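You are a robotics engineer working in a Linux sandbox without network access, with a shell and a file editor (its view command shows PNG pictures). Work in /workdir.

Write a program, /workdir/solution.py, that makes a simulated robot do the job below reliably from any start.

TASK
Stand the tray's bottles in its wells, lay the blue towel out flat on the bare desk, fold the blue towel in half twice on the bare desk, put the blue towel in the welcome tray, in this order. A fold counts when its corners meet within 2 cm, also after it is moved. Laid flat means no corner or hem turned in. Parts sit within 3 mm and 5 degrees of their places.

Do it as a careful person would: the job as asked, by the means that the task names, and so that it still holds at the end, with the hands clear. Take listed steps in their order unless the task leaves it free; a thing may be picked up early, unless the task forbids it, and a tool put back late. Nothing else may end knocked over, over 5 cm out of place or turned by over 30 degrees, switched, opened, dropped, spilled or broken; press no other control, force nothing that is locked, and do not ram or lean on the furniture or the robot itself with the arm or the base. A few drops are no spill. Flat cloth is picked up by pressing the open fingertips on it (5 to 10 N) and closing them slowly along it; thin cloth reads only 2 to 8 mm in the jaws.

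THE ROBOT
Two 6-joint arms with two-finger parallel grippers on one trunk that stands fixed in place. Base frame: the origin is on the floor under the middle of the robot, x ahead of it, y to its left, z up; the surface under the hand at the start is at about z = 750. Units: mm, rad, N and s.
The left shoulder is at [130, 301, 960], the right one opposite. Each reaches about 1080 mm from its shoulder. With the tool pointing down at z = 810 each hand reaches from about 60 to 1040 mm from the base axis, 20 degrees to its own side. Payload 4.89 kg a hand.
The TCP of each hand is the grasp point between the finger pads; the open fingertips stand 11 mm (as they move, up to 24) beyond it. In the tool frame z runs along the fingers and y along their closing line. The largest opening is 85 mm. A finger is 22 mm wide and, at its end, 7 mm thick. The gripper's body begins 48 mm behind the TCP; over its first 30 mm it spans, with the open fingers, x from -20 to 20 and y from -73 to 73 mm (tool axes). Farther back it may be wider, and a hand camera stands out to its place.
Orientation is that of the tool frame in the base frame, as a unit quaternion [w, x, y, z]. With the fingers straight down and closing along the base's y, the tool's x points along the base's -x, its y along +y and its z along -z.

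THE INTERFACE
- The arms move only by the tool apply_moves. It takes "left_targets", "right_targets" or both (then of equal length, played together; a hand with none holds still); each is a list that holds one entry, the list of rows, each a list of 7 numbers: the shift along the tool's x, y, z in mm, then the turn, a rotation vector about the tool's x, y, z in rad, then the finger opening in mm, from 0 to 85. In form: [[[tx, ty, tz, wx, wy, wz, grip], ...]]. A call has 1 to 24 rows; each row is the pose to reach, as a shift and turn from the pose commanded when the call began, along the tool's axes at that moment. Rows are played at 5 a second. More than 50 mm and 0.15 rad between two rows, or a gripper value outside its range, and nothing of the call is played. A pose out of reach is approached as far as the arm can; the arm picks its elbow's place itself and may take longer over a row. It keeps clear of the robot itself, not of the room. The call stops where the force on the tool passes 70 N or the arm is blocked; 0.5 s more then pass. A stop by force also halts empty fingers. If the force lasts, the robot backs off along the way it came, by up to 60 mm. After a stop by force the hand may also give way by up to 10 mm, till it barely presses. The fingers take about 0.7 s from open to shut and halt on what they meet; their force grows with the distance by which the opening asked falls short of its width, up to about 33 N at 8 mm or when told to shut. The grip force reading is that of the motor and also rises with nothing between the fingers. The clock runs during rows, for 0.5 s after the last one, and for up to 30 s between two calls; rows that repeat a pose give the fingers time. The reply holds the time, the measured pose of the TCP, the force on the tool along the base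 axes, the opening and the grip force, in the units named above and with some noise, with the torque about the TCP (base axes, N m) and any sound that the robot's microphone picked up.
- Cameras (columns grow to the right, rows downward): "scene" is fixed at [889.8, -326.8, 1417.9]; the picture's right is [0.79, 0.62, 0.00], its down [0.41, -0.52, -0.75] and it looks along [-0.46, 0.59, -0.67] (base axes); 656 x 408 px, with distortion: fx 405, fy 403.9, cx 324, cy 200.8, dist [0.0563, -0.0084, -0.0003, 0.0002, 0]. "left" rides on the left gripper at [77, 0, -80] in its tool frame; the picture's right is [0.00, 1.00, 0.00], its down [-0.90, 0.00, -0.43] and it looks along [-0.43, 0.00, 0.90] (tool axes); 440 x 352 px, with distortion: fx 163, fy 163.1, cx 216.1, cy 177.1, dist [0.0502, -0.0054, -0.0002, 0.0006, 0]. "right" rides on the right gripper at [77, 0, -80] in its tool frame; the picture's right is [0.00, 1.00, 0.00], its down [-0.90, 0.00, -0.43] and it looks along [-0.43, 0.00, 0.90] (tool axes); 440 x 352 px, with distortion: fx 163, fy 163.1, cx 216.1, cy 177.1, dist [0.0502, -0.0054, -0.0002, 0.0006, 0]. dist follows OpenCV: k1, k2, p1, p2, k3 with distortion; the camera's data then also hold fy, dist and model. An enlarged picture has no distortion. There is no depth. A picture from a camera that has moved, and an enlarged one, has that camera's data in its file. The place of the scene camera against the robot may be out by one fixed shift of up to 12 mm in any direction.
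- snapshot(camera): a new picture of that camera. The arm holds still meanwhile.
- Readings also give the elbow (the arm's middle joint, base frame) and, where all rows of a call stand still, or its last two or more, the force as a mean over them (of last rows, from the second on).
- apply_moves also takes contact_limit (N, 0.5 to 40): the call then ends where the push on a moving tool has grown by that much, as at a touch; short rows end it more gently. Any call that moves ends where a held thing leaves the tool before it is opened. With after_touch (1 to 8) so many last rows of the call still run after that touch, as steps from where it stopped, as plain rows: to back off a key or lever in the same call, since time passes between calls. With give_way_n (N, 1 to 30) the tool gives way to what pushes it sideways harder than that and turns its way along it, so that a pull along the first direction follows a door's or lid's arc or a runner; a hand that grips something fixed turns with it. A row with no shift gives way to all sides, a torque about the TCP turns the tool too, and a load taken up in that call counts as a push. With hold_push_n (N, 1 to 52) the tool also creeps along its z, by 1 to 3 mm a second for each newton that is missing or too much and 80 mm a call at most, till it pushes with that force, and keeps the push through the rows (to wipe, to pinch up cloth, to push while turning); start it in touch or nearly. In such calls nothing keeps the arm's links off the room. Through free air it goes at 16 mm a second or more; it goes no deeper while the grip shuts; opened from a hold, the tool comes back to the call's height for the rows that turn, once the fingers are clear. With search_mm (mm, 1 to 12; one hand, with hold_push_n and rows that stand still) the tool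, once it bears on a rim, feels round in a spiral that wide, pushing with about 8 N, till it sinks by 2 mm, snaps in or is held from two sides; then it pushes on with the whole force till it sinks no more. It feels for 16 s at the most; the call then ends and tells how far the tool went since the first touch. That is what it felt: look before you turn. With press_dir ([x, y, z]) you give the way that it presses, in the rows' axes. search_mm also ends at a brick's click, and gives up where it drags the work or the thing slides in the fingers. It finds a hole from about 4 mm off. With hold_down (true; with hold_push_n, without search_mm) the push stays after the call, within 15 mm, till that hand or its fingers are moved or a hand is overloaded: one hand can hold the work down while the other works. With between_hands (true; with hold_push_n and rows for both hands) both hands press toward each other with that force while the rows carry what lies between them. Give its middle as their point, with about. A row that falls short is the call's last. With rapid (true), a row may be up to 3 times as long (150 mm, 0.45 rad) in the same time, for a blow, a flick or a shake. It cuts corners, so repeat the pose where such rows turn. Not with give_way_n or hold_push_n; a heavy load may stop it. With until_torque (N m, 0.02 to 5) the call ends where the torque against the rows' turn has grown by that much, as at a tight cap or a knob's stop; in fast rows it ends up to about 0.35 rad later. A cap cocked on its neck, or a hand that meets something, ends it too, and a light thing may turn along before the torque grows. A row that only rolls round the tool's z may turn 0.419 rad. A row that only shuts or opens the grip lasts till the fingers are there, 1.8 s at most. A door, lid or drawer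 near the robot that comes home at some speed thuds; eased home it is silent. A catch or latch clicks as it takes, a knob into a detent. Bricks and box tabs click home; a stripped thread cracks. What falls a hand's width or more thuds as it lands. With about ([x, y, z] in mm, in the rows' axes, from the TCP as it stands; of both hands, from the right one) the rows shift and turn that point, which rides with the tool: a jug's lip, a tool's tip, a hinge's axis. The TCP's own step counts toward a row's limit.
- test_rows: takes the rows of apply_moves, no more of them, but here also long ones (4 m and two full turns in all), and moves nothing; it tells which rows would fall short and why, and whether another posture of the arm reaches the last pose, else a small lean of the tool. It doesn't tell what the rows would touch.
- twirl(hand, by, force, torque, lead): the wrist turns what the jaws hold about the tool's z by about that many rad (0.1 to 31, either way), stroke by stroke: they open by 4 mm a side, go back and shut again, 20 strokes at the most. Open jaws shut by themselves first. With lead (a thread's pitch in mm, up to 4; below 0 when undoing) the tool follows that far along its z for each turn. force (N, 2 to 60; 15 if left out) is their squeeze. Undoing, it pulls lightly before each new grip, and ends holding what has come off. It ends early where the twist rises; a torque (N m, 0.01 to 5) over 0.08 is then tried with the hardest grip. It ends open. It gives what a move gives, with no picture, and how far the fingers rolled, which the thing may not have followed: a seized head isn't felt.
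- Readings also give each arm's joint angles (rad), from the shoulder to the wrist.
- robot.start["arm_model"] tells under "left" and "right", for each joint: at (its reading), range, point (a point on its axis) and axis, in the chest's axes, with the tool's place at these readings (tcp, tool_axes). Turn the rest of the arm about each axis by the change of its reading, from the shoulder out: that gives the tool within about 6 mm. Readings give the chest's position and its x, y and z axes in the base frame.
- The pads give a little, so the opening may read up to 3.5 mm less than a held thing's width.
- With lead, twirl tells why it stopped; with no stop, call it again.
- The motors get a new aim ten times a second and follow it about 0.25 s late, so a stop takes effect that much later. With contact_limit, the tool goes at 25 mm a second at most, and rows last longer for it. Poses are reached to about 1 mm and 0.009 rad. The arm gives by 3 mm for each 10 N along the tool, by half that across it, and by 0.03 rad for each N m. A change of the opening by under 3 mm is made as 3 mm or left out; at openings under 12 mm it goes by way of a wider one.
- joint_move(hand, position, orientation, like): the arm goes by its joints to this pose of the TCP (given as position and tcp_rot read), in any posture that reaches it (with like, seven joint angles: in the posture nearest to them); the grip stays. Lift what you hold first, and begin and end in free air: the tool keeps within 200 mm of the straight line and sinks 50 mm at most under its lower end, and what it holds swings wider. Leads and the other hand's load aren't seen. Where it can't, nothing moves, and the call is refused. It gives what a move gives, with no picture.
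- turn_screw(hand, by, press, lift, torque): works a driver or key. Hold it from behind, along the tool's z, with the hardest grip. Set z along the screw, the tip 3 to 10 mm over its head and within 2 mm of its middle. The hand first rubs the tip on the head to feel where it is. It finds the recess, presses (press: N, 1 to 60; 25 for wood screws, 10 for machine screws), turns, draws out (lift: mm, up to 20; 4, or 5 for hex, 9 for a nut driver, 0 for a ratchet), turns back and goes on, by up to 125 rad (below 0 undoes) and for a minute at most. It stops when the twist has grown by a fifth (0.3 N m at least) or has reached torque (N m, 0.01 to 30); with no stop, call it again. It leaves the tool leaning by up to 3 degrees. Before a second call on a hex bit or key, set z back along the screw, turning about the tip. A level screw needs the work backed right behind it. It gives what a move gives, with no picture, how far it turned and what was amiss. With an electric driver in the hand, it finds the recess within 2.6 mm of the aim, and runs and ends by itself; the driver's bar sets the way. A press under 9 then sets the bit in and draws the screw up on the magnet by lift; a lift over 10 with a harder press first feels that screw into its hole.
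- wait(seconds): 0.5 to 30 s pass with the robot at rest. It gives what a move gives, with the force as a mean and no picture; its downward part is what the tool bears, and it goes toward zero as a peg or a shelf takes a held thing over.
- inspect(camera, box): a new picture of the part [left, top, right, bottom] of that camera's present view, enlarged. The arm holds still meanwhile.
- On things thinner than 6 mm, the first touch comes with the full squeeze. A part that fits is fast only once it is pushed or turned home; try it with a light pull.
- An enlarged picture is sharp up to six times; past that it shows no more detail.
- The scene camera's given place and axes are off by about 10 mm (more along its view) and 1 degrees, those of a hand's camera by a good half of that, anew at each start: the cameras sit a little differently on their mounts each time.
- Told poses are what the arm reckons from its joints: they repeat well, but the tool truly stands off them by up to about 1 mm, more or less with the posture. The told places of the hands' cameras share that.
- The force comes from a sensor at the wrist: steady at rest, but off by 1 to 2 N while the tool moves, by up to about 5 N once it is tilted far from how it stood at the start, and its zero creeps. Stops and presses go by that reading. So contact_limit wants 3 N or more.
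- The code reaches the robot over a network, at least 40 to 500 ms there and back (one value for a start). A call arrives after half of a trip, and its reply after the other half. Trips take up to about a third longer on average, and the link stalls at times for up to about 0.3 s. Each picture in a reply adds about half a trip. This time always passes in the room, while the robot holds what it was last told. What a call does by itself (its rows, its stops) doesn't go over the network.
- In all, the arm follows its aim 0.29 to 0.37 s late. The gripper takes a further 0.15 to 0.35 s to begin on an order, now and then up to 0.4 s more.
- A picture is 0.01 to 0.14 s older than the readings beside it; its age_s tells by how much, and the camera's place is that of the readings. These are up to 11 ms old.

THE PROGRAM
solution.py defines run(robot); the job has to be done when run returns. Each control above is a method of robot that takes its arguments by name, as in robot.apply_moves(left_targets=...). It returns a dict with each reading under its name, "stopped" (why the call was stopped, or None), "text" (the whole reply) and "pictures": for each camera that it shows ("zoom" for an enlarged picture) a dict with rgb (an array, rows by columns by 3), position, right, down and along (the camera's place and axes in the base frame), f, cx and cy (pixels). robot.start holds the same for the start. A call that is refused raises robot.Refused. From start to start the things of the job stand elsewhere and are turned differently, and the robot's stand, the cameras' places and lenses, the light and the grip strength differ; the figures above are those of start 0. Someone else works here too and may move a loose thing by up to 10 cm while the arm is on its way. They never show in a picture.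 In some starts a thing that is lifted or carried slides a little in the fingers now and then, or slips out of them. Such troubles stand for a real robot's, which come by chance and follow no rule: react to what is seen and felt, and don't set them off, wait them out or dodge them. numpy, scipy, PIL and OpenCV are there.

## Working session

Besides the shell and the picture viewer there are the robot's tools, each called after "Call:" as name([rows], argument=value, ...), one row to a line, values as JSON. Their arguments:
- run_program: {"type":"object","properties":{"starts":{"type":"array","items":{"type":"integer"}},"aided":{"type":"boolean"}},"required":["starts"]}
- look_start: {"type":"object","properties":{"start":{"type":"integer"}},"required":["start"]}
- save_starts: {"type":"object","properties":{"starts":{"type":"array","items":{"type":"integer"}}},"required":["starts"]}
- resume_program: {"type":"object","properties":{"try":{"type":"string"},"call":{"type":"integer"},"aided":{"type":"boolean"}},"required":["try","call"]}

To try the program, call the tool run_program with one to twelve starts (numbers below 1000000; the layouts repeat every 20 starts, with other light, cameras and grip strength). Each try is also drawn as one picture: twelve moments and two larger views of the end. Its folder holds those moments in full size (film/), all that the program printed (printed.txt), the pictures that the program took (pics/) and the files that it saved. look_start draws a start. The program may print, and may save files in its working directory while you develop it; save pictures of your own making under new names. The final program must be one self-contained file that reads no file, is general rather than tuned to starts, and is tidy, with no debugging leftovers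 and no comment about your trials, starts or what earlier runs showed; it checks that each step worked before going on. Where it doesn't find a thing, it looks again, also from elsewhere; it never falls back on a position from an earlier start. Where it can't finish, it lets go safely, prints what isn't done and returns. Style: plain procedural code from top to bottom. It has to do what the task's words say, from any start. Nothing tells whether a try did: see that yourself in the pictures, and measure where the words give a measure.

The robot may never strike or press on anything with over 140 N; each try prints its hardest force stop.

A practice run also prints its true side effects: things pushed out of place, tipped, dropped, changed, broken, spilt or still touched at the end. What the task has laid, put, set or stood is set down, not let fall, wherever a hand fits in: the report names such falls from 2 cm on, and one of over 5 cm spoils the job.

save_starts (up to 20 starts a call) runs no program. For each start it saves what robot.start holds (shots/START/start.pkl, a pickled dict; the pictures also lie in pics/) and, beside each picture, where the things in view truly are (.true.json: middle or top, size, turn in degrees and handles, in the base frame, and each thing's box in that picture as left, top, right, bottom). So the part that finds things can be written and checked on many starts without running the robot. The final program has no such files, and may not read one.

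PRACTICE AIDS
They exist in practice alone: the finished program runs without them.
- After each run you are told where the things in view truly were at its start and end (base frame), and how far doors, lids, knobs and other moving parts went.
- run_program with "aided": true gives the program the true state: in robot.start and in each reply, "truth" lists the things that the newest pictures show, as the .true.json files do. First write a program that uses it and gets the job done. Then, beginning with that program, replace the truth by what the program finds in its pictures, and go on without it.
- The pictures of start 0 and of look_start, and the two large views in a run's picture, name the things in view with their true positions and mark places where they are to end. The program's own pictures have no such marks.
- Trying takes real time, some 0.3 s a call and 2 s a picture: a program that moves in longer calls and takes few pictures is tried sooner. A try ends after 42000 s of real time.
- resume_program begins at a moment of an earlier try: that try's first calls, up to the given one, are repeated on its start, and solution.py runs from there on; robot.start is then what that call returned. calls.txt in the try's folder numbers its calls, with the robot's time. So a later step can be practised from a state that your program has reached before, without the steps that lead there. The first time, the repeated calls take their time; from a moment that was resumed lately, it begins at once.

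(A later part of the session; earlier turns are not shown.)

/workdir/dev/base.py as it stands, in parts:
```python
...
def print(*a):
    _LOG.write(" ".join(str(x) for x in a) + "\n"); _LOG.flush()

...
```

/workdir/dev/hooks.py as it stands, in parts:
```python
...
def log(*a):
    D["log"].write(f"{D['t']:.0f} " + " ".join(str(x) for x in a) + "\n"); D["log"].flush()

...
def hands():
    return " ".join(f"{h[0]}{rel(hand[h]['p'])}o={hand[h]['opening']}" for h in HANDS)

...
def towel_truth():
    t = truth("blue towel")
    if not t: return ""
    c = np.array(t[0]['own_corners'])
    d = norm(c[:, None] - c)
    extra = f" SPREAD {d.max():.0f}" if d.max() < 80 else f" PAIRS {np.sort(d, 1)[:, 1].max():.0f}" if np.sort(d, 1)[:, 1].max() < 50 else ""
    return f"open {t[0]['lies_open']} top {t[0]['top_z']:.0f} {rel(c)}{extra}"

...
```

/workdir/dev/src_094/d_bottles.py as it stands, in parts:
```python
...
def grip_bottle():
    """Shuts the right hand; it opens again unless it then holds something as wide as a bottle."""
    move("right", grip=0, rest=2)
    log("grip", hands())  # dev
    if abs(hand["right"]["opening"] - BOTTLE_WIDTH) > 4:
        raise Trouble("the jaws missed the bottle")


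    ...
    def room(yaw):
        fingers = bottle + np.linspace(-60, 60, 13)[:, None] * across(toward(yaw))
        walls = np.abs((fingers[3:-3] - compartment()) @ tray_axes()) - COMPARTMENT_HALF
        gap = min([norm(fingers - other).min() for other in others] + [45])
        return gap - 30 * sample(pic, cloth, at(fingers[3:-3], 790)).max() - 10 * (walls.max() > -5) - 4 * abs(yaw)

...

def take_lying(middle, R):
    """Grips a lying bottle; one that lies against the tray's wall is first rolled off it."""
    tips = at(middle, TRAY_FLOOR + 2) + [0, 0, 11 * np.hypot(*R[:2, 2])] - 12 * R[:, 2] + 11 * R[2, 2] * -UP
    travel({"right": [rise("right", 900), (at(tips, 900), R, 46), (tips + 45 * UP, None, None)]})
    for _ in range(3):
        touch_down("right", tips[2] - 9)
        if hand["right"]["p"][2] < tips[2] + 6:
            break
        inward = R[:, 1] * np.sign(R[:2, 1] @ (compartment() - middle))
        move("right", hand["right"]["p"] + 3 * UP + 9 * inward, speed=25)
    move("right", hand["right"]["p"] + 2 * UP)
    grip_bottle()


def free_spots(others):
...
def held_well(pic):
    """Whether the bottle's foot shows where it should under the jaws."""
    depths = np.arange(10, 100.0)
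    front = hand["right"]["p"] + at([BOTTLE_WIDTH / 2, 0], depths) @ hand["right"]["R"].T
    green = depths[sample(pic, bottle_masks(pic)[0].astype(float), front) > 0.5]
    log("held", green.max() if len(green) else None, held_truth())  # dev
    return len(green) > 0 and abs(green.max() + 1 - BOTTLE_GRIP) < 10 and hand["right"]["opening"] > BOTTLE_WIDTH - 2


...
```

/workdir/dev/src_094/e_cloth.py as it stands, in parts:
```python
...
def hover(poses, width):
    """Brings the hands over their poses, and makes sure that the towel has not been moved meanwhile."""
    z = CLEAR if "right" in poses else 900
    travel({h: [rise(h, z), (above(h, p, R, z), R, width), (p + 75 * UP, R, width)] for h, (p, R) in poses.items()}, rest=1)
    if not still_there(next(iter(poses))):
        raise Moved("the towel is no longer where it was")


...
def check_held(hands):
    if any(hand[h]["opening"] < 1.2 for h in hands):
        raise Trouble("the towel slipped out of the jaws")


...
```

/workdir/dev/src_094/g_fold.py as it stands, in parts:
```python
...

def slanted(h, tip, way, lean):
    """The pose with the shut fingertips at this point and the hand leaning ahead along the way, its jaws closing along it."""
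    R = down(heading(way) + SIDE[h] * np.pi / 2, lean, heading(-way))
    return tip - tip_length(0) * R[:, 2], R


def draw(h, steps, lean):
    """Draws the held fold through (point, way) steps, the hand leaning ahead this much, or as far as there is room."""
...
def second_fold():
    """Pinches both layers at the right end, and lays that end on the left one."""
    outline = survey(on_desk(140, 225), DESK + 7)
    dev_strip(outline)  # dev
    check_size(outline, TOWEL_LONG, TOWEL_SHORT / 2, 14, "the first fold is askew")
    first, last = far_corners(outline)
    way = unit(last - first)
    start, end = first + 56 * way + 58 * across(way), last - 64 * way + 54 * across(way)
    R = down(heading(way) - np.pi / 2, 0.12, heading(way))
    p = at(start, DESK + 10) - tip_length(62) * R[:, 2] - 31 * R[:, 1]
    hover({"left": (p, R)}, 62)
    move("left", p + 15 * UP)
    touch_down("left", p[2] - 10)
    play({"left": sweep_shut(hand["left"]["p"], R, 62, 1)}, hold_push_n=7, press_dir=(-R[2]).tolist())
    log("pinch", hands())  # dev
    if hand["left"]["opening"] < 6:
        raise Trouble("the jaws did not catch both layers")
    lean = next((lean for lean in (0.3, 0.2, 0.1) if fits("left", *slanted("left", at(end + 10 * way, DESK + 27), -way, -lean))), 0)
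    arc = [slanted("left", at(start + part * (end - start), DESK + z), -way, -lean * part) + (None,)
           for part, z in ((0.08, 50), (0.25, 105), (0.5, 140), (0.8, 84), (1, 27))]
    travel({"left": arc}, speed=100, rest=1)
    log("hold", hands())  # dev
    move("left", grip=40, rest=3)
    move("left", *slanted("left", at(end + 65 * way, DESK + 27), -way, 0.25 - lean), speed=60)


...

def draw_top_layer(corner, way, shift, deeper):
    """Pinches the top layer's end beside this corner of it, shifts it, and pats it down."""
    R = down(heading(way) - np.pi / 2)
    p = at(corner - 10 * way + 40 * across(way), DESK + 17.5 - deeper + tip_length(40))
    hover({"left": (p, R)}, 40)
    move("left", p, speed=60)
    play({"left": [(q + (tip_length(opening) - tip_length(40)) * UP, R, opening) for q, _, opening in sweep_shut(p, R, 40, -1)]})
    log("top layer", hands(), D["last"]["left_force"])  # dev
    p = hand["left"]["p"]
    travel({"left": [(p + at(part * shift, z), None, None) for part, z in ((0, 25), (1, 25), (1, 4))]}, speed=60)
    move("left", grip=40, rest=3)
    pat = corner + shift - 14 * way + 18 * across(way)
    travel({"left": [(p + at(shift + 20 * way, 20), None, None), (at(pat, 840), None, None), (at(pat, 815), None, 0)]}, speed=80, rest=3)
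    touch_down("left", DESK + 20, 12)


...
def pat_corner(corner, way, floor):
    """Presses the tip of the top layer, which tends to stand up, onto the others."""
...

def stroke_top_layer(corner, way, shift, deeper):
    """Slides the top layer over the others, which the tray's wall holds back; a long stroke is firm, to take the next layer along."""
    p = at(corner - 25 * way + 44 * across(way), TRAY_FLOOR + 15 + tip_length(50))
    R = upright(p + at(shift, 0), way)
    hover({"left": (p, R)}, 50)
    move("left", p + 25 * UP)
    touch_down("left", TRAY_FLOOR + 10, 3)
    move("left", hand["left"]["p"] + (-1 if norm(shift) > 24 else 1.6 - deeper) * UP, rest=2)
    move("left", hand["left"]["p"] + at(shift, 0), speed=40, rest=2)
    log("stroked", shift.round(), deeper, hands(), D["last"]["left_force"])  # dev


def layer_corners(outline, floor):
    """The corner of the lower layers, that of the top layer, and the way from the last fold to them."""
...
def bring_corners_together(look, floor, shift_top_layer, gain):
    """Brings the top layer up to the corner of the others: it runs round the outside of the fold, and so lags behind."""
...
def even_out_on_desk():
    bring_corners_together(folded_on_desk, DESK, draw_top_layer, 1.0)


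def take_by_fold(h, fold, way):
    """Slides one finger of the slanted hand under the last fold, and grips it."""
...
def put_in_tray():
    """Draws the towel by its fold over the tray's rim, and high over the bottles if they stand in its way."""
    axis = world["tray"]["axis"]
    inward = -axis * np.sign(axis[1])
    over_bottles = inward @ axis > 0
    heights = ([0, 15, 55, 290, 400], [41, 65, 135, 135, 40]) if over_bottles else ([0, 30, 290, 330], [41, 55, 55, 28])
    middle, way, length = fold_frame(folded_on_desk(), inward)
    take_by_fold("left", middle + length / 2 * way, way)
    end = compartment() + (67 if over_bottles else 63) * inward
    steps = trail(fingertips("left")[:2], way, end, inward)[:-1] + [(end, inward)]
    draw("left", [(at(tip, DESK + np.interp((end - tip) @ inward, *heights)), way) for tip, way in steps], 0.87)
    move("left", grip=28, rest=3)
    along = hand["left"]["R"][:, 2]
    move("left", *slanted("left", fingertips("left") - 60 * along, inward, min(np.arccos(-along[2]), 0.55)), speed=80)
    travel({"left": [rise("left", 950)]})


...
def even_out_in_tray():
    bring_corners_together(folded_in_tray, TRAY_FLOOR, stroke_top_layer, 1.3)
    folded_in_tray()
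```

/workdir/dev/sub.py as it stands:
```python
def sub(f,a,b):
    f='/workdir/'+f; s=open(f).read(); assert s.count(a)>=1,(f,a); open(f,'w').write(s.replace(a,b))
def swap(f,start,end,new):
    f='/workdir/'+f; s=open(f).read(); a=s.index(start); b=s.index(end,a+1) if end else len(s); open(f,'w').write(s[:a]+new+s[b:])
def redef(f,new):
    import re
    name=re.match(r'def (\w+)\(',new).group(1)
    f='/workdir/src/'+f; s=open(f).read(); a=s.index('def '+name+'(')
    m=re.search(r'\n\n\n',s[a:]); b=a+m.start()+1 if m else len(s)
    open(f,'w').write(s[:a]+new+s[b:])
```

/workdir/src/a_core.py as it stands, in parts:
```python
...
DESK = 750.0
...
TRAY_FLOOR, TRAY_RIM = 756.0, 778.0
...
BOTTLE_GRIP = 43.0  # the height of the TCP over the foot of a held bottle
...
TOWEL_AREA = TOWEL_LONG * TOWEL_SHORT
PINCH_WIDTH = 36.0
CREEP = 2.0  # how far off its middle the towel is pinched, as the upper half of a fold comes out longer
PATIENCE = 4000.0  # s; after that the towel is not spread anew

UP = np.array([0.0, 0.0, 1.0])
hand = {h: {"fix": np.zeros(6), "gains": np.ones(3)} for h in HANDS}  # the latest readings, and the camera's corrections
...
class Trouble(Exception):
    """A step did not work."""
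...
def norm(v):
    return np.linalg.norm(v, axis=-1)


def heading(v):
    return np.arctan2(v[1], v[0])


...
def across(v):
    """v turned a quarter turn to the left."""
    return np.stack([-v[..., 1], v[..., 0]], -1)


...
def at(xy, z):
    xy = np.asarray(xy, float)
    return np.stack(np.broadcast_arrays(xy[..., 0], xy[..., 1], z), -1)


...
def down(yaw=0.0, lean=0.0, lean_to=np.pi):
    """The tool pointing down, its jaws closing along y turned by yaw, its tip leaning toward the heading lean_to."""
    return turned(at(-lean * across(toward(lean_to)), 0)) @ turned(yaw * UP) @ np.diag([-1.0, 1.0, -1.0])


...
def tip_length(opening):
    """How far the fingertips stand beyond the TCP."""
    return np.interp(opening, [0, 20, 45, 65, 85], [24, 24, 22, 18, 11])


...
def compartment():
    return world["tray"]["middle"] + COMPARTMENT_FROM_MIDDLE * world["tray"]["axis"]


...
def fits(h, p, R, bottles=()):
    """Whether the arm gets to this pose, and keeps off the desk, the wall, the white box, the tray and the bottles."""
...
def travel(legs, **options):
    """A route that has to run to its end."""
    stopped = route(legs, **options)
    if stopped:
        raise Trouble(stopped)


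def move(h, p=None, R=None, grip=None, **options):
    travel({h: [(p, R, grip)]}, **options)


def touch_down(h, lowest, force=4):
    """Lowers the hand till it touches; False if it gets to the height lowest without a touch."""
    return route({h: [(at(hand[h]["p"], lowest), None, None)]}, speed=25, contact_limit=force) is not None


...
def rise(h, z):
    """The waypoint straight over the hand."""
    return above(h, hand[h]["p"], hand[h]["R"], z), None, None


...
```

```bash
cd /workdir && python3 - <<'E'
import sys; sys.path.insert(0,'dev')
from sub import *
sub('src/d_bottles.py','abs(green.max() + 1 - BOTTLE_GRIP) < 10','abs(green.max() - BOTTLE_GRIP) < 12')
E
for d in runs/091*; do echo "## $d"; grep "FOLD1\|STACK\|stroked\|TRAY\|FOLD2" $d/log.txt | sed 's/widths.*area [0-9.]*//; s/ l\[.*o=85.[0-9]//' | cut -c1-150 | awk '/FOLD2|TRAY/{last=$0; next} {print} END{print last}'; done
```

```text
## runs/091_start141
280 FOLD1 call 138 len 396  top-bottom [-4, -11] [-4, -11] z [4, 6, 7, 14]
309 STACK [-21, 8] true [[6, 8], [2, -1], [-5, -1], [-21, 8]] z [5, 7, 17, 25] XY 27 3D 34
342 STACK [-6, 3] true [[8, 9], [2, -1], [-4, -1], [-7, 4]] z [4, 7, 17, 23] XY 15 3D 24
416 STACK [-26, -2] true [[5, 8], [2, -1], [-15, 0], [-30, -1]] z [3, 8, 17, 20] XY 36 3D 40
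426 stroked [-5. 24.] 0.0 [-0.5, -3.6, 2.5]
435 STACK [-13, 1] true [[2, 6], [5, -2], [-9, 0], [-15, 1]] z [3, 9, 16, 21] XY 20 3D 25
445 stroked [-4. 17.] 0.0 [-0.1, -1.9, 0.3]
454 STACK [-4, 4] true [[3, 7], [6, -1], [-2, 4], [-5, 5]] z [3, 9, 16, 22] XY 13 3D 21
469 TRAY call 223 len 205  along [-3, -5, 1, 7] across [-5, 3, -1, 2] XY 12 3D 21 z [9, 14, 22, 27]
## runs/091_start143
344 FOLD1 call 159 len 398  top-bottom [-1, -7] [-1, -8] z [3, 3, 6, 10]
372 STACK [-21, 10] true [[4, 8], [3, -1], [-2, 5], [-17, 13]] z [3, 6, 19, 28] XY 24 3D 33
402 STACK [-5, 5] true [[5, 9], [3, 0], [-1, 4], [-6, 5]] z [3, 7, 17, 23] XY 11 3D 23
476 STACK [-27, 2] true [[3, 10], [2, 0], [-13, 6], [-30, 2]] z [3, 6, 16, 20] XY 34 3D 38
486 stroked [-1. 25.] 0.0 l[185,-57,792]o=50.4 r[-91,-772,1060]o=84.8 [0.3, -5.1, 3.7]
495 STACK [-11, 5] true [[0, 9], [7, -1], [2, 7], [-12, 5]] z [3, 7, 16, 21] XY 20 3D 24
505 stroked [ 1. 14.] 0.0 l[187,-46,795]o=50.4 r[-91,-772,1060]o=84.8 [-0.5, -2.3, 1.1]
514 STACK [-4, 5] true [[-1, 9], [6, -1], [1, 7], [-5, 5]] z [3, 7, 16, 21] XY 13 3D 19
530 TRAY call 243 len 208  along [1, -6, -2, 7] across [-6, 4, -2, 4] XY 13 3D 22 z [9, 9, 24, 27]
## runs/091_start146
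972 FOLD1 call 434 len 400  top-bottom [-1, -7] [2, -5] z [3, 3, 7, 12]
1001 STACK [-17, 1] true [[1, 5], [3, -1], [1, -2], [-17, 3]] z [3, 9, 19, 25] XY 20 3D 29
1030 STACK [-3, 3] true [[0, 5], [2, 0], [0, -1], [-4, 6]] z [3, 9, 19, 23] XY 8 3D 20
1105 STACK [-26, -10] true [[3, 5], [3, -2], [-14, -5], [-28, -9]] z [3, 9, 17, 21] XY 34 3D 38
1115 stroked [-14.  20.] 0.0 [1.7, -1.5, 3.1]
1124 STACK [-14, -5] true [[-3, 0], [5, -1], [-5, -2], [-16, -4]] z [3, 8, 17, 21] XY 21 3D 25
1134 stroked [-14.  16.] 0.0 [2.2, 0.4, 2.2]
1142 STACK [0, 3] true [[-3, 0], [5, -1], [1, 1], [-1, 4]] z [3, 8, 17, 22] XY 8 3D 19
1157 TRAY call 519 len 204  along [5, -4, -2, 1] across [1, 1, -1, -1] XY 9 3D 20 z [9, 11, 24, 29]
## runs/091_start147
358 FOLD1 call 163 len 398  top-bottom [5, -9] [2, 15] z [3, 4, 9, 10]
388 STACK [-19, 9] true [[1, 0], [4, 15], [-5, 6], [-16, 12]] z [4, 9, 14, 25] XY 22 3D 30
419 STACK [-4, 6] true [[2, -1], [4, 14], [-5, 6], [-5, 7]] z [4, 9, 14, 22] XY 15 3D 21
499 STACK [-23, -1] true [[1, -1], [2, 10], [-15, 2], [-25, -1]] z [4, 9, 14, 20] XY 29 3D 31
510 stroked [-5. 24.] 0.0 l[167,-47,793]o=50.5 r[-43,-919,1062]o=84.8 [1.3, -2.4, 3.0]
519 STACK [1, 5] true [[3, -1], [14, 12], [1, 6], [-1, 4]] z [4, 8, 14, 20] XY 17 3D 21
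535 TRAY call 240 len 207  along [1, -10, 2, 6] across [5, -9, -1, 5] XY 21 3D 24 z [10, 14, 20, 25]
## runs/091_start150
357 FOLD1 call 160 len 400  top-bottom [1, -5] [-1, -5] z [3, 4, 9, 10]
387 STACK [-18, 3] true [[3, 5], [2, 0], [-1, 0], [-16, 4]] z [4, 10, 16, 29] XY 18 3D 31
423 STACK [-5, 3] true [[2, 5], [1, 0], [-2, 0], [-6, 3]] z [4, 9, 15, 24] XY 8 3D 21
499 STACK [-26, 0] true [[4, 6], [4, 0], [-13, 5], [-28, 1]] z [4, 9, 16, 21] XY 32 3D 36
510 stroked [-2. 25.] 0.0 [-0.6, -3.5, 2.3]
519 STACK [-7, 4] true [[2, 4], [6, 0], [-4, 5], [-8, 5]] z [3, 9, 15, 22] XY 15 3D 21
536 TRAY call 234 len 207  along [-3, -7, 3, 8] across [-1, 2, -3, 1] XY 15 3D 21 z [9, 16, 22, 27]
## runs/091_start153

## runs/091_start155

## runs/091_start156
668 FOLD1 call 300 len 396  top-bottom [0, -7] [-3, -2] z [3, 3, 8, 19]
697 STACK [-19, 4] true [[1, -1], [-1, -5], [-5, -1], [-17, 3]] z [3, 15, 19, 26] XY 18 3D 29
732 STACK [-5, 2] true [[1, 0], [-2, -5], [-4, -1], [-5, 2]] z [3, 12, 17, 23] XY 8 3D 21
807 STACK [-23, 0] true [[4, 2], [4, -2], [-11, 3], [-24, 0]] z [3, 12, 16, 21] XY 28 3D 33
817 stroked [-4. 25.] 0.0 l[158,-50,793]o=49.6 r[-88,-775,1059]o=84.7 [0.3, -3.7, 2.9]
826 STACK [-10, 3] true [[-5, 0], [6, -3], [-3, 5], [-11, 3]] z [3, 12, 16, 22] XY 18 3D 20
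836 stroked [-1. 13.] 0.0 l[156,-40,795]o=50.4 r[-88,-775,1059]o=84.7 [0.3, -1.6, 1.0]
845 STACK [-7, 4] true [[-5, 0], [6, -2], [-2, 5], [-8, 4]] z [3, 11, 16, 22] XY 15 3D 20
860 TRAY call 385 len 204  along [3, -8, 0, 6] across [1, 3, -4, 1] XY 14 3D 20 z [9, 14, 23, 28]
## runs/091_start157

## runs/091_start158

## runs/091_start177
360 FOLD1 call 182 len 401  top-bottom [0, -10] [1, -9] z [3, 7, 14, 16]
388 STACK [-15, 5] true [[3, 10], [3, 0], [2, -1], [-15, 6]] z [3, 13, 18, 24] XY 19 3D 28
416 STACK [-6, 1] true [[2, 10], [3, 0], [1, -1], [-5, 3]] z [3, 9, 16, 24] XY 11 3D 23
489 STACK [-35, -5] true [[-8, -1], [4, -2], [-17, 5], [-36, -5]] z [3, 11, 16, 21] XY 40 3D 42
499 stroked [-8. 24.] 0.0 l[160,-166,793]o=50.0 r[-44,-972,1058]o=84.8 [1.2, -3.6, 2.5]
507 STACK [-15, 0] true [[-9, -2], [5, -1], [-1, 12], [-16, 1]] z [3, 13, 16, 21] XY 21 3D 22
516 stroked [-6. 19.] 0.0 l[153,-149,794]o=50.4 r[-44,-972,1058]o=84.8 [0.7, -1.5, 1.2]
525 STACK [-2, 5] true [[-9, -3], [6, -1], [2, 13], [-2, 6]] z [3, 12, 15, 23] XY 19 3D 23
540 TRAY call 267 len 207  along [8, -6, -3, 2] across [6, 4, -9, -1] XY 18 3D 22 z [9, 11, 21, 27]
## runs/091_start178
430 FOLD1 call 185 len 399  top-bottom [2, -6] [2, -4] z [3, 3, 9, 11]
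460 STACK [-10, 1] true [[0, 3], [2, -1], [5, 2], [-10, 3]] z [3, 11, 17, 25] XY 15 3D 24
491 STACK [-3, 1] true [[-2, 2], [0, -2], [4, -2], [-3, 3]] z [3, 10, 16, 25] XY 8 3D 22
572 STACK [-26, 1] true [[-2, 1], [2, -2], [-8, 8], [-26, 2]] z [3, 11, 17, 22] XY 29 3D 31
583 stroked [-4. 25.] 0.0 [0.8, -4.0, 3.7]
592 STACK [-11, 3] true [[-10, -1], [4, -1], [3, 11], [-11, 3]] z [3, 11, 15, 24] XY 18 3D 22
603 stroked [-2. 14.] 0.0 [0.5, -2.7, 2.4]
612 STACK [0, 5] true [[-9, -2], [4, -2], [5, 10], [0, 5]] z [3, 10, 14, 25] XY 18 3D 25
635 TRAY call 270 len 203  along [-4, 9, -5, -1] across [5, 5, -8, -1] XY 19 3D 25 z [9, 9, 15, 31]
```

```bash
cd /workdir && cat > dev/strokes.py <<'E'
import glob,re,ast,numpy as np,sys
rows=[]
for f in sorted(glob.glob('/workdir/runs/'+(sys.argv[1] if len(sys.argv)>1 else '')+'*/log.txt')):
    L=[l for l in open(f) if ' STACK ' in l or ' stroked ' in l or '===' in l]
    for a,b,c in zip(L,L[1:],L[2:]):
        if ' stroked ' in b and ' STACK ' in a and ' STACK ' in c and 'true' in a:
            A,C=[np.array(ast.literal_eval(re.search(r'true (\[\[.*?\]\])',x).group(1))) for x in (a,c)]
            F=ast.literal_eval(b[b.rindex('['):]); sh=np.array(re.search(r'stroked \[(.*?)\]',b).group(1).split(),float)
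            z=re.search(r' l\[-?\d+,-?\d+,(\d+)\]',b).group(1)
            d=(C-C[0])-(A-A[0])
            rows.append((F[2],f.split('/')[3],round(np.hypot(*sh)),z,(A-A[0])[1:,0].tolist(),d[1:,0].tolist(),d[1:,1].tolist()))
for r in sorted(rows): print(*r)
E
python3 dev/strokes.py
```

```text
Traceback (most recent call last):
  File "/workdir/dev/strokes.py", line 8, in <module>
    F=ast.literal_eval(b[b.rindex('['):]); sh=np.array(re.search(r'stroked \[(.*?)\]',b).group(1).split(),float)
                                                       ^^^^^^^^^^^^^^^^^^^^^^^^^^^^^^^^^^^^^^^
AttributeError: 'NoneType' object has no attribute 'group'
```

```bash
cd /workdir && sed -i "s/if ' stroked ' in b and/if ' stroked [' in b and/" dev/strokes.py && python3 dev/strokes.py
```

```text
0.3 091_start141 17 795 [3, -11, -17] [0, 6, 9] [0, 3, 3]
1.0 091_start156 13 795 [11, 2, -6] [0, 1, 3] [1, 0, 1]
1.1 091_start143 14 795 [7, 2, -12] [0, 0, 8] [0, 0, 0]
1.2 091_start177 20 794 [14, 8, -7] [1, 3, 14] [1, 2, 6]
2.2 091_start146 21 794 [8, -2, -13] [0, 6, 15] [0, 3, 8]
2.3 091_start150 25 793 [0, -17, -32] [4, 11, 22] [2, 2, 6]
2.4 091_start178 14 794 [14, 13, -1] [-1, 1, 10] [0, 0, 3]
2.5 091_start141 25 793 [-3, -20, -35] [6, 9, 18] [1, 2, 4]
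2.5 091_start177 25 793 [12, -9, -28] [2, 17, 21] [2, 8, 7]
2.9 091_start156 25 793 [0, -15, -28] [11, 17, 22] [1, 4, 5]
3.0 091_start147 25 793 [1, -16, -26] [10, 14, 22] [2, 4, 5]
3.1 091_start146 24 793 [0, -17, -31] [8, 15, 18] [6, 8, 10]
3.7 091_start143 25 792 [-1, -16, -33] [8, 18, 21] [0, 2, 4]
3.7 091_start178 25 793 [4, -6, -24] [10, 19, 23] [3, 5, 3]
```

```bash
cd /workdir && for r in $(ls runs | cut -c1-3 | uniq | tail -45); do o=$(grep -h FOLD1 runs/${r}_*/log.txt 2>/dev/null | sed 's/.*top-bottom//; s/ z .*//; s/\[-*[0-9]*, //g; s/\] /,/; s/\]//' | tr '\n' ' '); if [ -n "$o" ]; then d=$(ls -d runs/${r}_* | head -1); echo "$r $(grep -h '^CREEP\|^PINCH_WIDTH' $d/solution.py | cut -c1-20 | tr '\n' ' ') : $o"; fi; done; grep -n "def pinch(" -A26 dev/src_091/e_cloth.py; grep -n "def first_fold" -A22 dev/src_091/g_fold.py
```

```text
049 CREEP = 2.0  # how f  :  -3,-7 
050 CREEP = 2.0  # how f  :  -7,-9 
052 CREEP = 2.0  # how f  :  5,-11 
053 CREEP = 2.0  # how f  :  1,-14 
061 CREEP = 2.0  # how f  :  -2,-7  -4,-8  -7,-13 
069 CREEP = 2.0  # how f  :  -5,-7  -6,-8  -3,-11  -4,-5  -7,-10  -3,-5  -11,-10  -6,-10 
071 CREEP = 2.0  # how f  :  -6,-12  -6,-7  -6,-4  -7,-9  20,-6  -6,-4 
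076 CREEP = 2.0  # how f  :  -5,-6  -3,-7  -8,-7  -9,-22  -5,-7  -5,-10  -7,-4  -7,-5  -3,-5  -5,-6  -8,-8 
091 CREEP = 2.0  # how f  :  -11,-11  -7,-8  -7,-5  -9,15  -5,-5  -7,-2  -10,-9  -6,-4 
186:def pinch(poses, width):
187-    """Presses the open fingertips on the cloth and shuts them along it; if they catch nothing, again, wider and farther in."""
188-    hover(poses, width)
189-    travel({h: [(p + 25 * UP, None, None)] for h, (p, R) in poses.items()})
190-    for h, (p, R) in poses.items():
191-        for opening in (width, width + 14):
192-            touch_down(h, p[2] - 10)
193-            rows = [(hand[h]["p"], R, grip) for grip in (opening, opening, *np.linspace(opening - 4, 9, 6), 9)]
194-            play({h: rows}, hold_push_n=7, press_dir=(-R[2]).tolist())
195-            log("squeeze", h, hand[h]["grip"], hand[h]["opening"], hand[h]["squeeze"])  # dev
196-            squeeze(h, 12)
197-            move(h, hand[h]["p"] + 6 * UP)
198-            log("pinch", hands())  # dev
199-            if squeeze(h, 7):
200-                break
201-            move(h, grip=width + 14, rest=3)
202-            move(h, p + at(7 * unit(world["outline"].mean(0) - p[:2]), 25))
203-        else:
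204-            raise Trouble("the jaws did not catch the towel")
205-
206-
207-def fingertips(h):
208-    return hand[h]["p"] + tip_length(0) * hand[h]["R"][:, 2]
209-
210-
211-def hold_pose(h, tip, yaw=None):
212-    """How a hand holds the towel with its fingertips at this point: leaning as far as its reach asks, and off the left shoulder."""
33:def first_fold():
34-    """Lifts the towel by its midline, so that its halves hang together, and lays them down to one side."""
35-    poses = midline_poses(survey())
36-    if not poses:
37-        raise Trouble("the towel no longer lies flat")
38-    pinch(poses, 36)
39-    span = norm(fingertips("left")[:2] - fingertips("right")[:2])
40-    lift(HANDS, DESK + 170)
41-    end = on_desk(75, 45)
42-    lay_down({"right": end, "left": end + [0, span]}, toward(np.pi), 133)
43-    let_go(HANDS, 36, toward(np.pi))
44-
45-
46-def trail(tip, way, end, axis):
47-    """The (point, way) steps that draw a folded towel from tip to end, so that it swings in behind and lies along the axis."""
48-    steps, drag = [], tip - 120 * way
49-    while (end - tip) @ axis > 8 and len(steps) < 70:
50-        aim = end - max((end - drag) @ axis - 220, 0) * axis
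51-        tip = tip + 16 * toward(heading(way) + np.clip(3 * wrap(heading(aim - drag) - heading(way)), -1.3, 1.3))
52-        way = unit(tip - drag)
53-        drag = tip - 120 * way
54-        steps.append((tip, way))
55-    return steps
```

```bash
cd /workdir && cat > dev/transp.py <<'E'
import glob,re,ast,numpy as np,sys
for f in sorted(glob.glob('/workdir/runs/'+(sys.argv[1] if len(sys.argv)>1 else '')+'*/log.txt')):
    L=[l for l in open(f) if ' STACK ' in l and 'true' in l or '=== put_in' in l]
    T=[l for l in open(f) if ' TRAY ' in l]
    for a,b,c in zip(L,L[1:],L[2:]):
        if 'put_in' in b and ' STACK ' in a and ' STACK ' in c:
            A,C,E=[np.array(ast.literal_eval(re.search(r'true (\[\[.*?\]\])',x).group(1))) for x in (a,c,L[-1])]
            s=int(re.search(r'start(\d+)',f).group(1))
            p=lambda X:str((X-X[0])[1:].T.tolist()).replace(' ','')
            print(f.split('/')[3],'L' if s%20 in (17,18) else ' ',p(A),p(C),p(E),re.search(r'XY \d+',T[-1]).group(0) if T else '')
E
python3 dev/transp.py
```

```text
060_start18 L [[-3,-6,-10],[-13,-16,-11]] [[10,-18,-42],[-9,-6,-9]] [[12,12,4],[-7,-1,1]] XY 14
061_start0   [[-3,-4,-9],[-6,-3,-5]] [[-1,-16,-33],[-5,-1,-5]] [[10,10,4],[-4,-2,0]] XY 11
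061_start10   [[-1,-7,-9],[-8,-8,-6]] [[0,-20,-33],[-7,-4,-5]] [[8,-2,16],[-5,-3,24]] XY 32
061_start17 L [[1,8,-3],[-14,-9,-11]] [[1,0,-25],[-4,7,-8]] [[10,13,6],[1,14,9]] XY 19
069_start103   [[-3,-9,-7],[-8,-5,0]] [[-1,-15,-26],[-6,-3,-5]] [[2,1,-6],[-6,0,-1]] XY 9
069_start109   [[3,6,-1],[-10,-2,-5]] [[2,-13,-25],[-9,-11,-14]] [[10,4,1],[-5,-3,-1]] XY 12
069_start113   [[0,-3,-12],[-6,-14,-6]] [[0,-19,-34],[-5,-8,-5]] [[8,-3,-3],[-7,-7,-3]] XY 12
069_start113   [[1,2,-8],[-10,-9,-4]] [[0,-16,-30],[-10,-11,-12]] [[8,-3,-3],[-7,-7,-3]] XY 12
069_start115   [[3,4,-2],[-6,6,6]] [[0,-14,-30],[-4,-1,-1]] [[6,3,-2],[-4,2,0]] XY 9
069_start118 L [[-3,-2,-8],[-11,0,-5]] [[5,-19,-37],[-8,3,4]] [[11,5,0],[-8,1,-3]] XY 13
069_start119   [[0,1,-5],[-8,1,-3]] [[0,-16,-33],[-10,0,-4]] [[6,6,-1],[-11,-2,-6]] XY 13
071_start121   [[-3,-7,-9],[-11,-13,-7]] [[0,-17,-31],[-10,-6,-7]] [[10,5,0],[-8,-4,-4]] XY 13
071_start122   [[-3,1,-6],[-6,1,-1]] [[0,-16,-31],[-5,2,0]] [[5,6,-1],[-6,3,-1]] XY 9
071_start124   [[-1,1,-5],[-4,3,4]] [[1,-13,-27],[-4,3,1]] [[12,12,6],[-3,3,2]] XY 12
071_start125   [[-3,-8,-11],[-9,-8,-2]] [[2,-8,-21],[-7,-5,-3]] [[7,8,-1],[-6,-3,-3]] XY 10
071_start127   [[4,6,-6],[-9,-16,-4]] [[-2,-17,-35],[-12,-20,-12]] [[10,9,2],[-8,-11,-1]] XY 14
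071_start128   [[-1,-3,-6],[-4,-4,-2]] [[1,-14,-29],[-3,2,1]] [[7,-1,-6],[-3,3,1]] XY 14
076_start120   [[-1,-7,-9],[-6,-2,-1]] [[1,-19,-33],[-5,-3,-7]] [[16,14,11],[-2,5,4]] XY 16
076_start126   [[-4,-7,-12],[-6,-3,-3]] [[-2,-20,-36],[-6,-5,-10]] [[3,-11,-9],[-4,-2,-1]] XY 14
076_start129   [[0,0,-10],[-7,-12,-3]] [[0,-16,-33],[-6,-9,-9]] [[14,7,3],[-1,0,3]] XY 13
076_start130   [[-14,13,3],[-16,-20,-19]] [[-3,-2,-10],[-15,-20,-21]] [[10,12,9],[-10,-14,-11]] XY 19
076_start131   [[-2,0,-8],[-7,-7,-5]] [[0,-14,-29],[-5,-3,-7]] [[8,5,-2],[-3,3,2]] XY 12
076_start132   [[-5,-13,-13],[-10,-6,-6]] [[-1,-24,-37],[-10,-5,-11]] [[9,10,7],[-6,1,-2]] XY 11
076_start134   [[-2,-5,-7],[-5,-5,5]] [[-3,-23,-40],[-6,-4,-7]] [[11,-2,1],[-1,1,3]] XY 14
076_start135   [[-4,-2,-6],[-4,1,3]] [[-1,-14,-28],[-5,0,-2]] [[16,17,11],[-2,4,3]] XY 16
076_start136   [[-1,-7,-7],[-5,-5,-3]] [[0,-20,-32],[-6,-5,-8]] [[14,-1,4],[-1,2,5]] XY 15
076_start137 L [[-3,-6,-10],[-6,-5,1]] [[9,-18,-36],[1,1,2]] [[13,-13,-3],[2,2,8]] XY 26
076_start139   [[3,0,-9],[-9,-4,-3]] [[-2,-19,-44],[-10,-6,-17]] [[12,13,7],[-5,8,3]] XY 16
091_start141   [[-6,-12,-15],[-10,-10,-5]] [[-3,-20,-35],[-9,-8,-9]] [[3,-5,-8],[-8,-3,-2]] XY 12
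091_start143   [[-2,-6,-11],[-9,-5,-4]] [[-1,-16,-33],[-10,-4,-8]] [[7,2,-4],[-10,-2,-4]] XY 13
091_start146   [[2,0,-4],[-5,-6,1]] [[0,-17,-31],[-7,-10,-14]] [[8,4,2],[-1,1,4]] XY 9
091_start147   [[2,-7,-7],[15,7,8]] [[1,-16,-26],[11,3,0]] [[11,-2,-4],[13,7,5]] XY 21
091_start150   [[-1,-4,-8],[-5,-5,-2]] [[0,-17,-32],[-6,-1,-5]] [[4,-6,-10],[-4,1,1]] XY 15
091_start156   [[-3,-5,-6],[-5,-1,2]] [[0,-15,-28],[-4,1,-2]] [[11,3,-3],[-2,5,4]] XY 14
091_start177 L [[1,-1,-7],[-10,-11,-7]] [[12,-9,-28],[-1,6,-4]] [[15,11,7],[2,16,9]] XY 18
091_start178 L [[2,6,-1],[-4,-4,1]] [[4,-6,-24],[-3,7,1]] [[13,14,9],[0,12,7]] XY 19
```

```bash
cd /workdir && python3 - <<'E'
import sys; sys.path.insert(0,'dev')
from sub import *
redef('d_bottles.py','''def take_lying(middle, R):
    """Grips a lying bottle; one that lies against the tray's wall is first rolled off it."""
    lean = np.arccos(np.clip(-R[2, 2], 0, 1))
    p = at(middle, TRAY_FLOOR + 2 + 11 * (np.sin(lean) + np.cos(lean))) - 12 * R[:, 2]
    travel({"right": [rise("right", 900), (at(p, 900), R, 46), (p + 45 * UP, None, None)]})
    for _ in range(3):
        touch_down("right", p[2] - 9)
        if hand["right"]["p"][2] < p[2] + 6:
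            break
        inward = R[:, 1] * np.sign(R[:2, 1] @ (compartment() - middle))
        move("right", hand["right"]["p"] + 3 * UP + 9 * inward, speed=25)
    move("right", hand["right"]["p"] + 2 * UP)
    grip_bottle()
''')
redef('g_fold.py','''def slanted(tip, way, lean):
    """The pose of the left hand with its shut fingertips at this point, leaning ahead along the way, its jaws closing along it."""
    R = down(heading(way) + np.pi / 2, lean, heading(-way))
    return tip - tip_length(0) * R[:, 2], R
''')
redef('g_fold.py','''def draw_by_fold(steps):
    """Draws the held fold through (point, way) steps, the hand leaning ahead as far as there is room."""
    leans = [next((lean for lean in np.arange(FOLD_LEAN, -0.7, -0.05) if fits("left", *slanted(*step, lean))), None) for step in steps]
    if None in leans:
        raise Trouble("there is no room for the hand on the towel's way")
    leans = [min(other + 0.08 * abs(i - j) for j, other in enumerate(leans)) for i in range(len(leans))]
    log("leans", np.round(leans[::3], 2).tolist())  # dev
    travel({"left": [(*slanted(*step, lean), None) for step, lean in zip(steps, leans)]}, speed=120)
    check_held(["left"])
''')
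redef('g_fold.py','''def take_by_fold(fold, way):
    """Slides one finger of the slanted left hand under the last fold, and grips it."""
    for lean in FOLD_LEAN - np.array([0, 0.1, 0.2]):
        R = slanted(np.zeros(3), way, lean)[1]
        lower_tip = tip_length(44) * R[:, 2] - 29 * R[:, 1] * np.sign(R[2, 1])
        start = at(fold + 24 * way, DESK + 1.5) - lower_tip
        if fits("left", start + 75 * UP, R) and fits("left", start + 8 * UP, R):
            break
    else:
        raise Trouble("the folded towel lies out of reach")
    hover({"left": (start, R)}, 44)
    move("left", start + 15 * UP)
    touch_down("left", start[2] - 6)
    move("left", hand["left"]["p"] + 2 * UP)
    move("left", hand["left"]["p"] - at(30 * way, 0), speed=40)
    move("left", grip=0, rest=2)
    log("fold gripped", hands(), towel_truth())  # dev
    check_held(["left"])
''')
f='src/g_fold.py'
sub(f,'slanted("left", ','slanted(')
sub(f,'take_by_fold("left", middle','take_by_fold(middle')
sub(f,'''draw("left", [(at(tip, DESK + np.interp((end - tip) @ inward, *heights)), way) for tip, way in steps], 0.87)''','''draw_by_fold([(at(tip, DESK + np.interp((end - tip) @ inward, *heights)), way) for tip, way in steps])''')
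sub(f,'''def draw_top_layer(corner, way, shift, deeper):
    """Pinches the top layer's end beside this corner of it, shifts it, and pats it down."""
''','''def draw_top_layer(corner, way, lag, deeper):
    """Pinches the top layer's end beside this corner of it, draws it on by as much as it lags, and pats it down."""
    shift = lag * min(1, 25 / norm(lag))
''')
sub(f,'''def stroke_top_layer(corner, way, shift, deeper):
    """Slides the top layer over the others, which the tray's wall holds back; a long stroke is firm, to take the next layer along."""
''','''def stroke_top_layer(corner, way, lag, deeper):
    """Slides the top layer over the others; the more it lags, the firmer the stroke, to take the next layer along."""
    shift = lag * min(1.3, 25 / norm(lag))
''')
sub(f,'''(-1 if norm(shift) > 24 else 1.6 - deeper) * UP''','''np.interp(norm(lag), [18, 34], [1.6 - deeper, -1]) * UP''')
redef('g_fold.py','''def bring_corners_together(look, floor, shift_top_layer):
    """Brings the top layer up to the corner of the others: it runs round the outside of the fold, and so lags behind."""
    last_gap, deeper = np.inf, 0.0
    for attempt in range(14):
        corner, top, way = layer_corners(look(), floor)
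        lag = corner + way + 3 * across(way) - top
        if norm(lag) < np.interp(attempt, [4, 10], [8, 16]):
            return pat_corner(top, way, floor)
        if norm(lag) > last_gap - 3:
            deeper = min(deeper + 0.8, 1.6)
        last_gap = norm(lag)
        shift_top_layer(top, way, lag, deeper)
    raise Trouble("the towel's corners do not meet")
''')
sub(f,', draw_top_layer, 1.0)',', draw_top_layer)')
sub(f,', stroke_top_layer, 1.3)',', stroke_top_layer)')
sub('src/a_core.py','PINCH_WIDTH = 36.0\n','PINCH_WIDTH = 36.0\nFOLD_LEAN = 0.87  # how far the hand leans to get a finger under a fold\n')
E
cat > dev/final.sh <<'E'
#!/bin/bash
cd /workdir; cat src/*.py | grep -v '# dev$' > ${1:-solution.py}; python3 -m py_compile ${1:-solution.py} && echo built
E
chmod +x dev/final.sh; dev/final.sh /tmp/final.py; python3 -m pyflakes /tmp/final.py 2>&1 | head; for n in $(grep -o '^[A-Z_, ]* =\|^def [a-z_]*' /tmp/final.py | sed 's/def //; s/[=,]/ /g'); do c=$(grep -cw $n /tmp/final.py); [ $c -lt 2 ] && echo unused $n; done; awk 'length>140' /tmp/final.py; dev/b.sh "impatience=3, patience=1500"
```

```text
python3.13: No module named pyflakes
        middle = on_desk(190, (-100, 400, -450)[attempt % 3]) if outline is None else np.clip(outline.mean(0), on_desk(40, -550), on_desk(300, 400))
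    corners = np.array([tip_at(outline, np.argmax(outline @ (a * u + b * across(u))))["point"] for a, b in ((-1, -1), (1, -1), (1, 1), (-1, 1))])
        ends = {h: np.clip(fingertips(h)[:2], on_desk(220, 50 if len(holding) > 1 or h == "right" else 200), on_desk(220, 450)) for h in holding}
        usable = hold["worth"] > -50 and max(tip[0] for tip in hold["tips"]) > world["front"] + 8 and norm(np.subtract(*hold["points"])) > LEAST_SPAN
builtTraceback (most recent call last):
  File "<stdin>", line 22, in <module>
  File "/workdir/dev/sub.py", line 8, in redef
    f='/workdir/src/'+f; s=open(f).read(); a=s.index('def '+name+'(')
                                             ~~~~~~~^^^^^^^^^^^^^^^^^
ValueError: substring not found
Sorry: IndentationError: expected an indented block after 'except' statement on line 685 (final.py, line 686)
```

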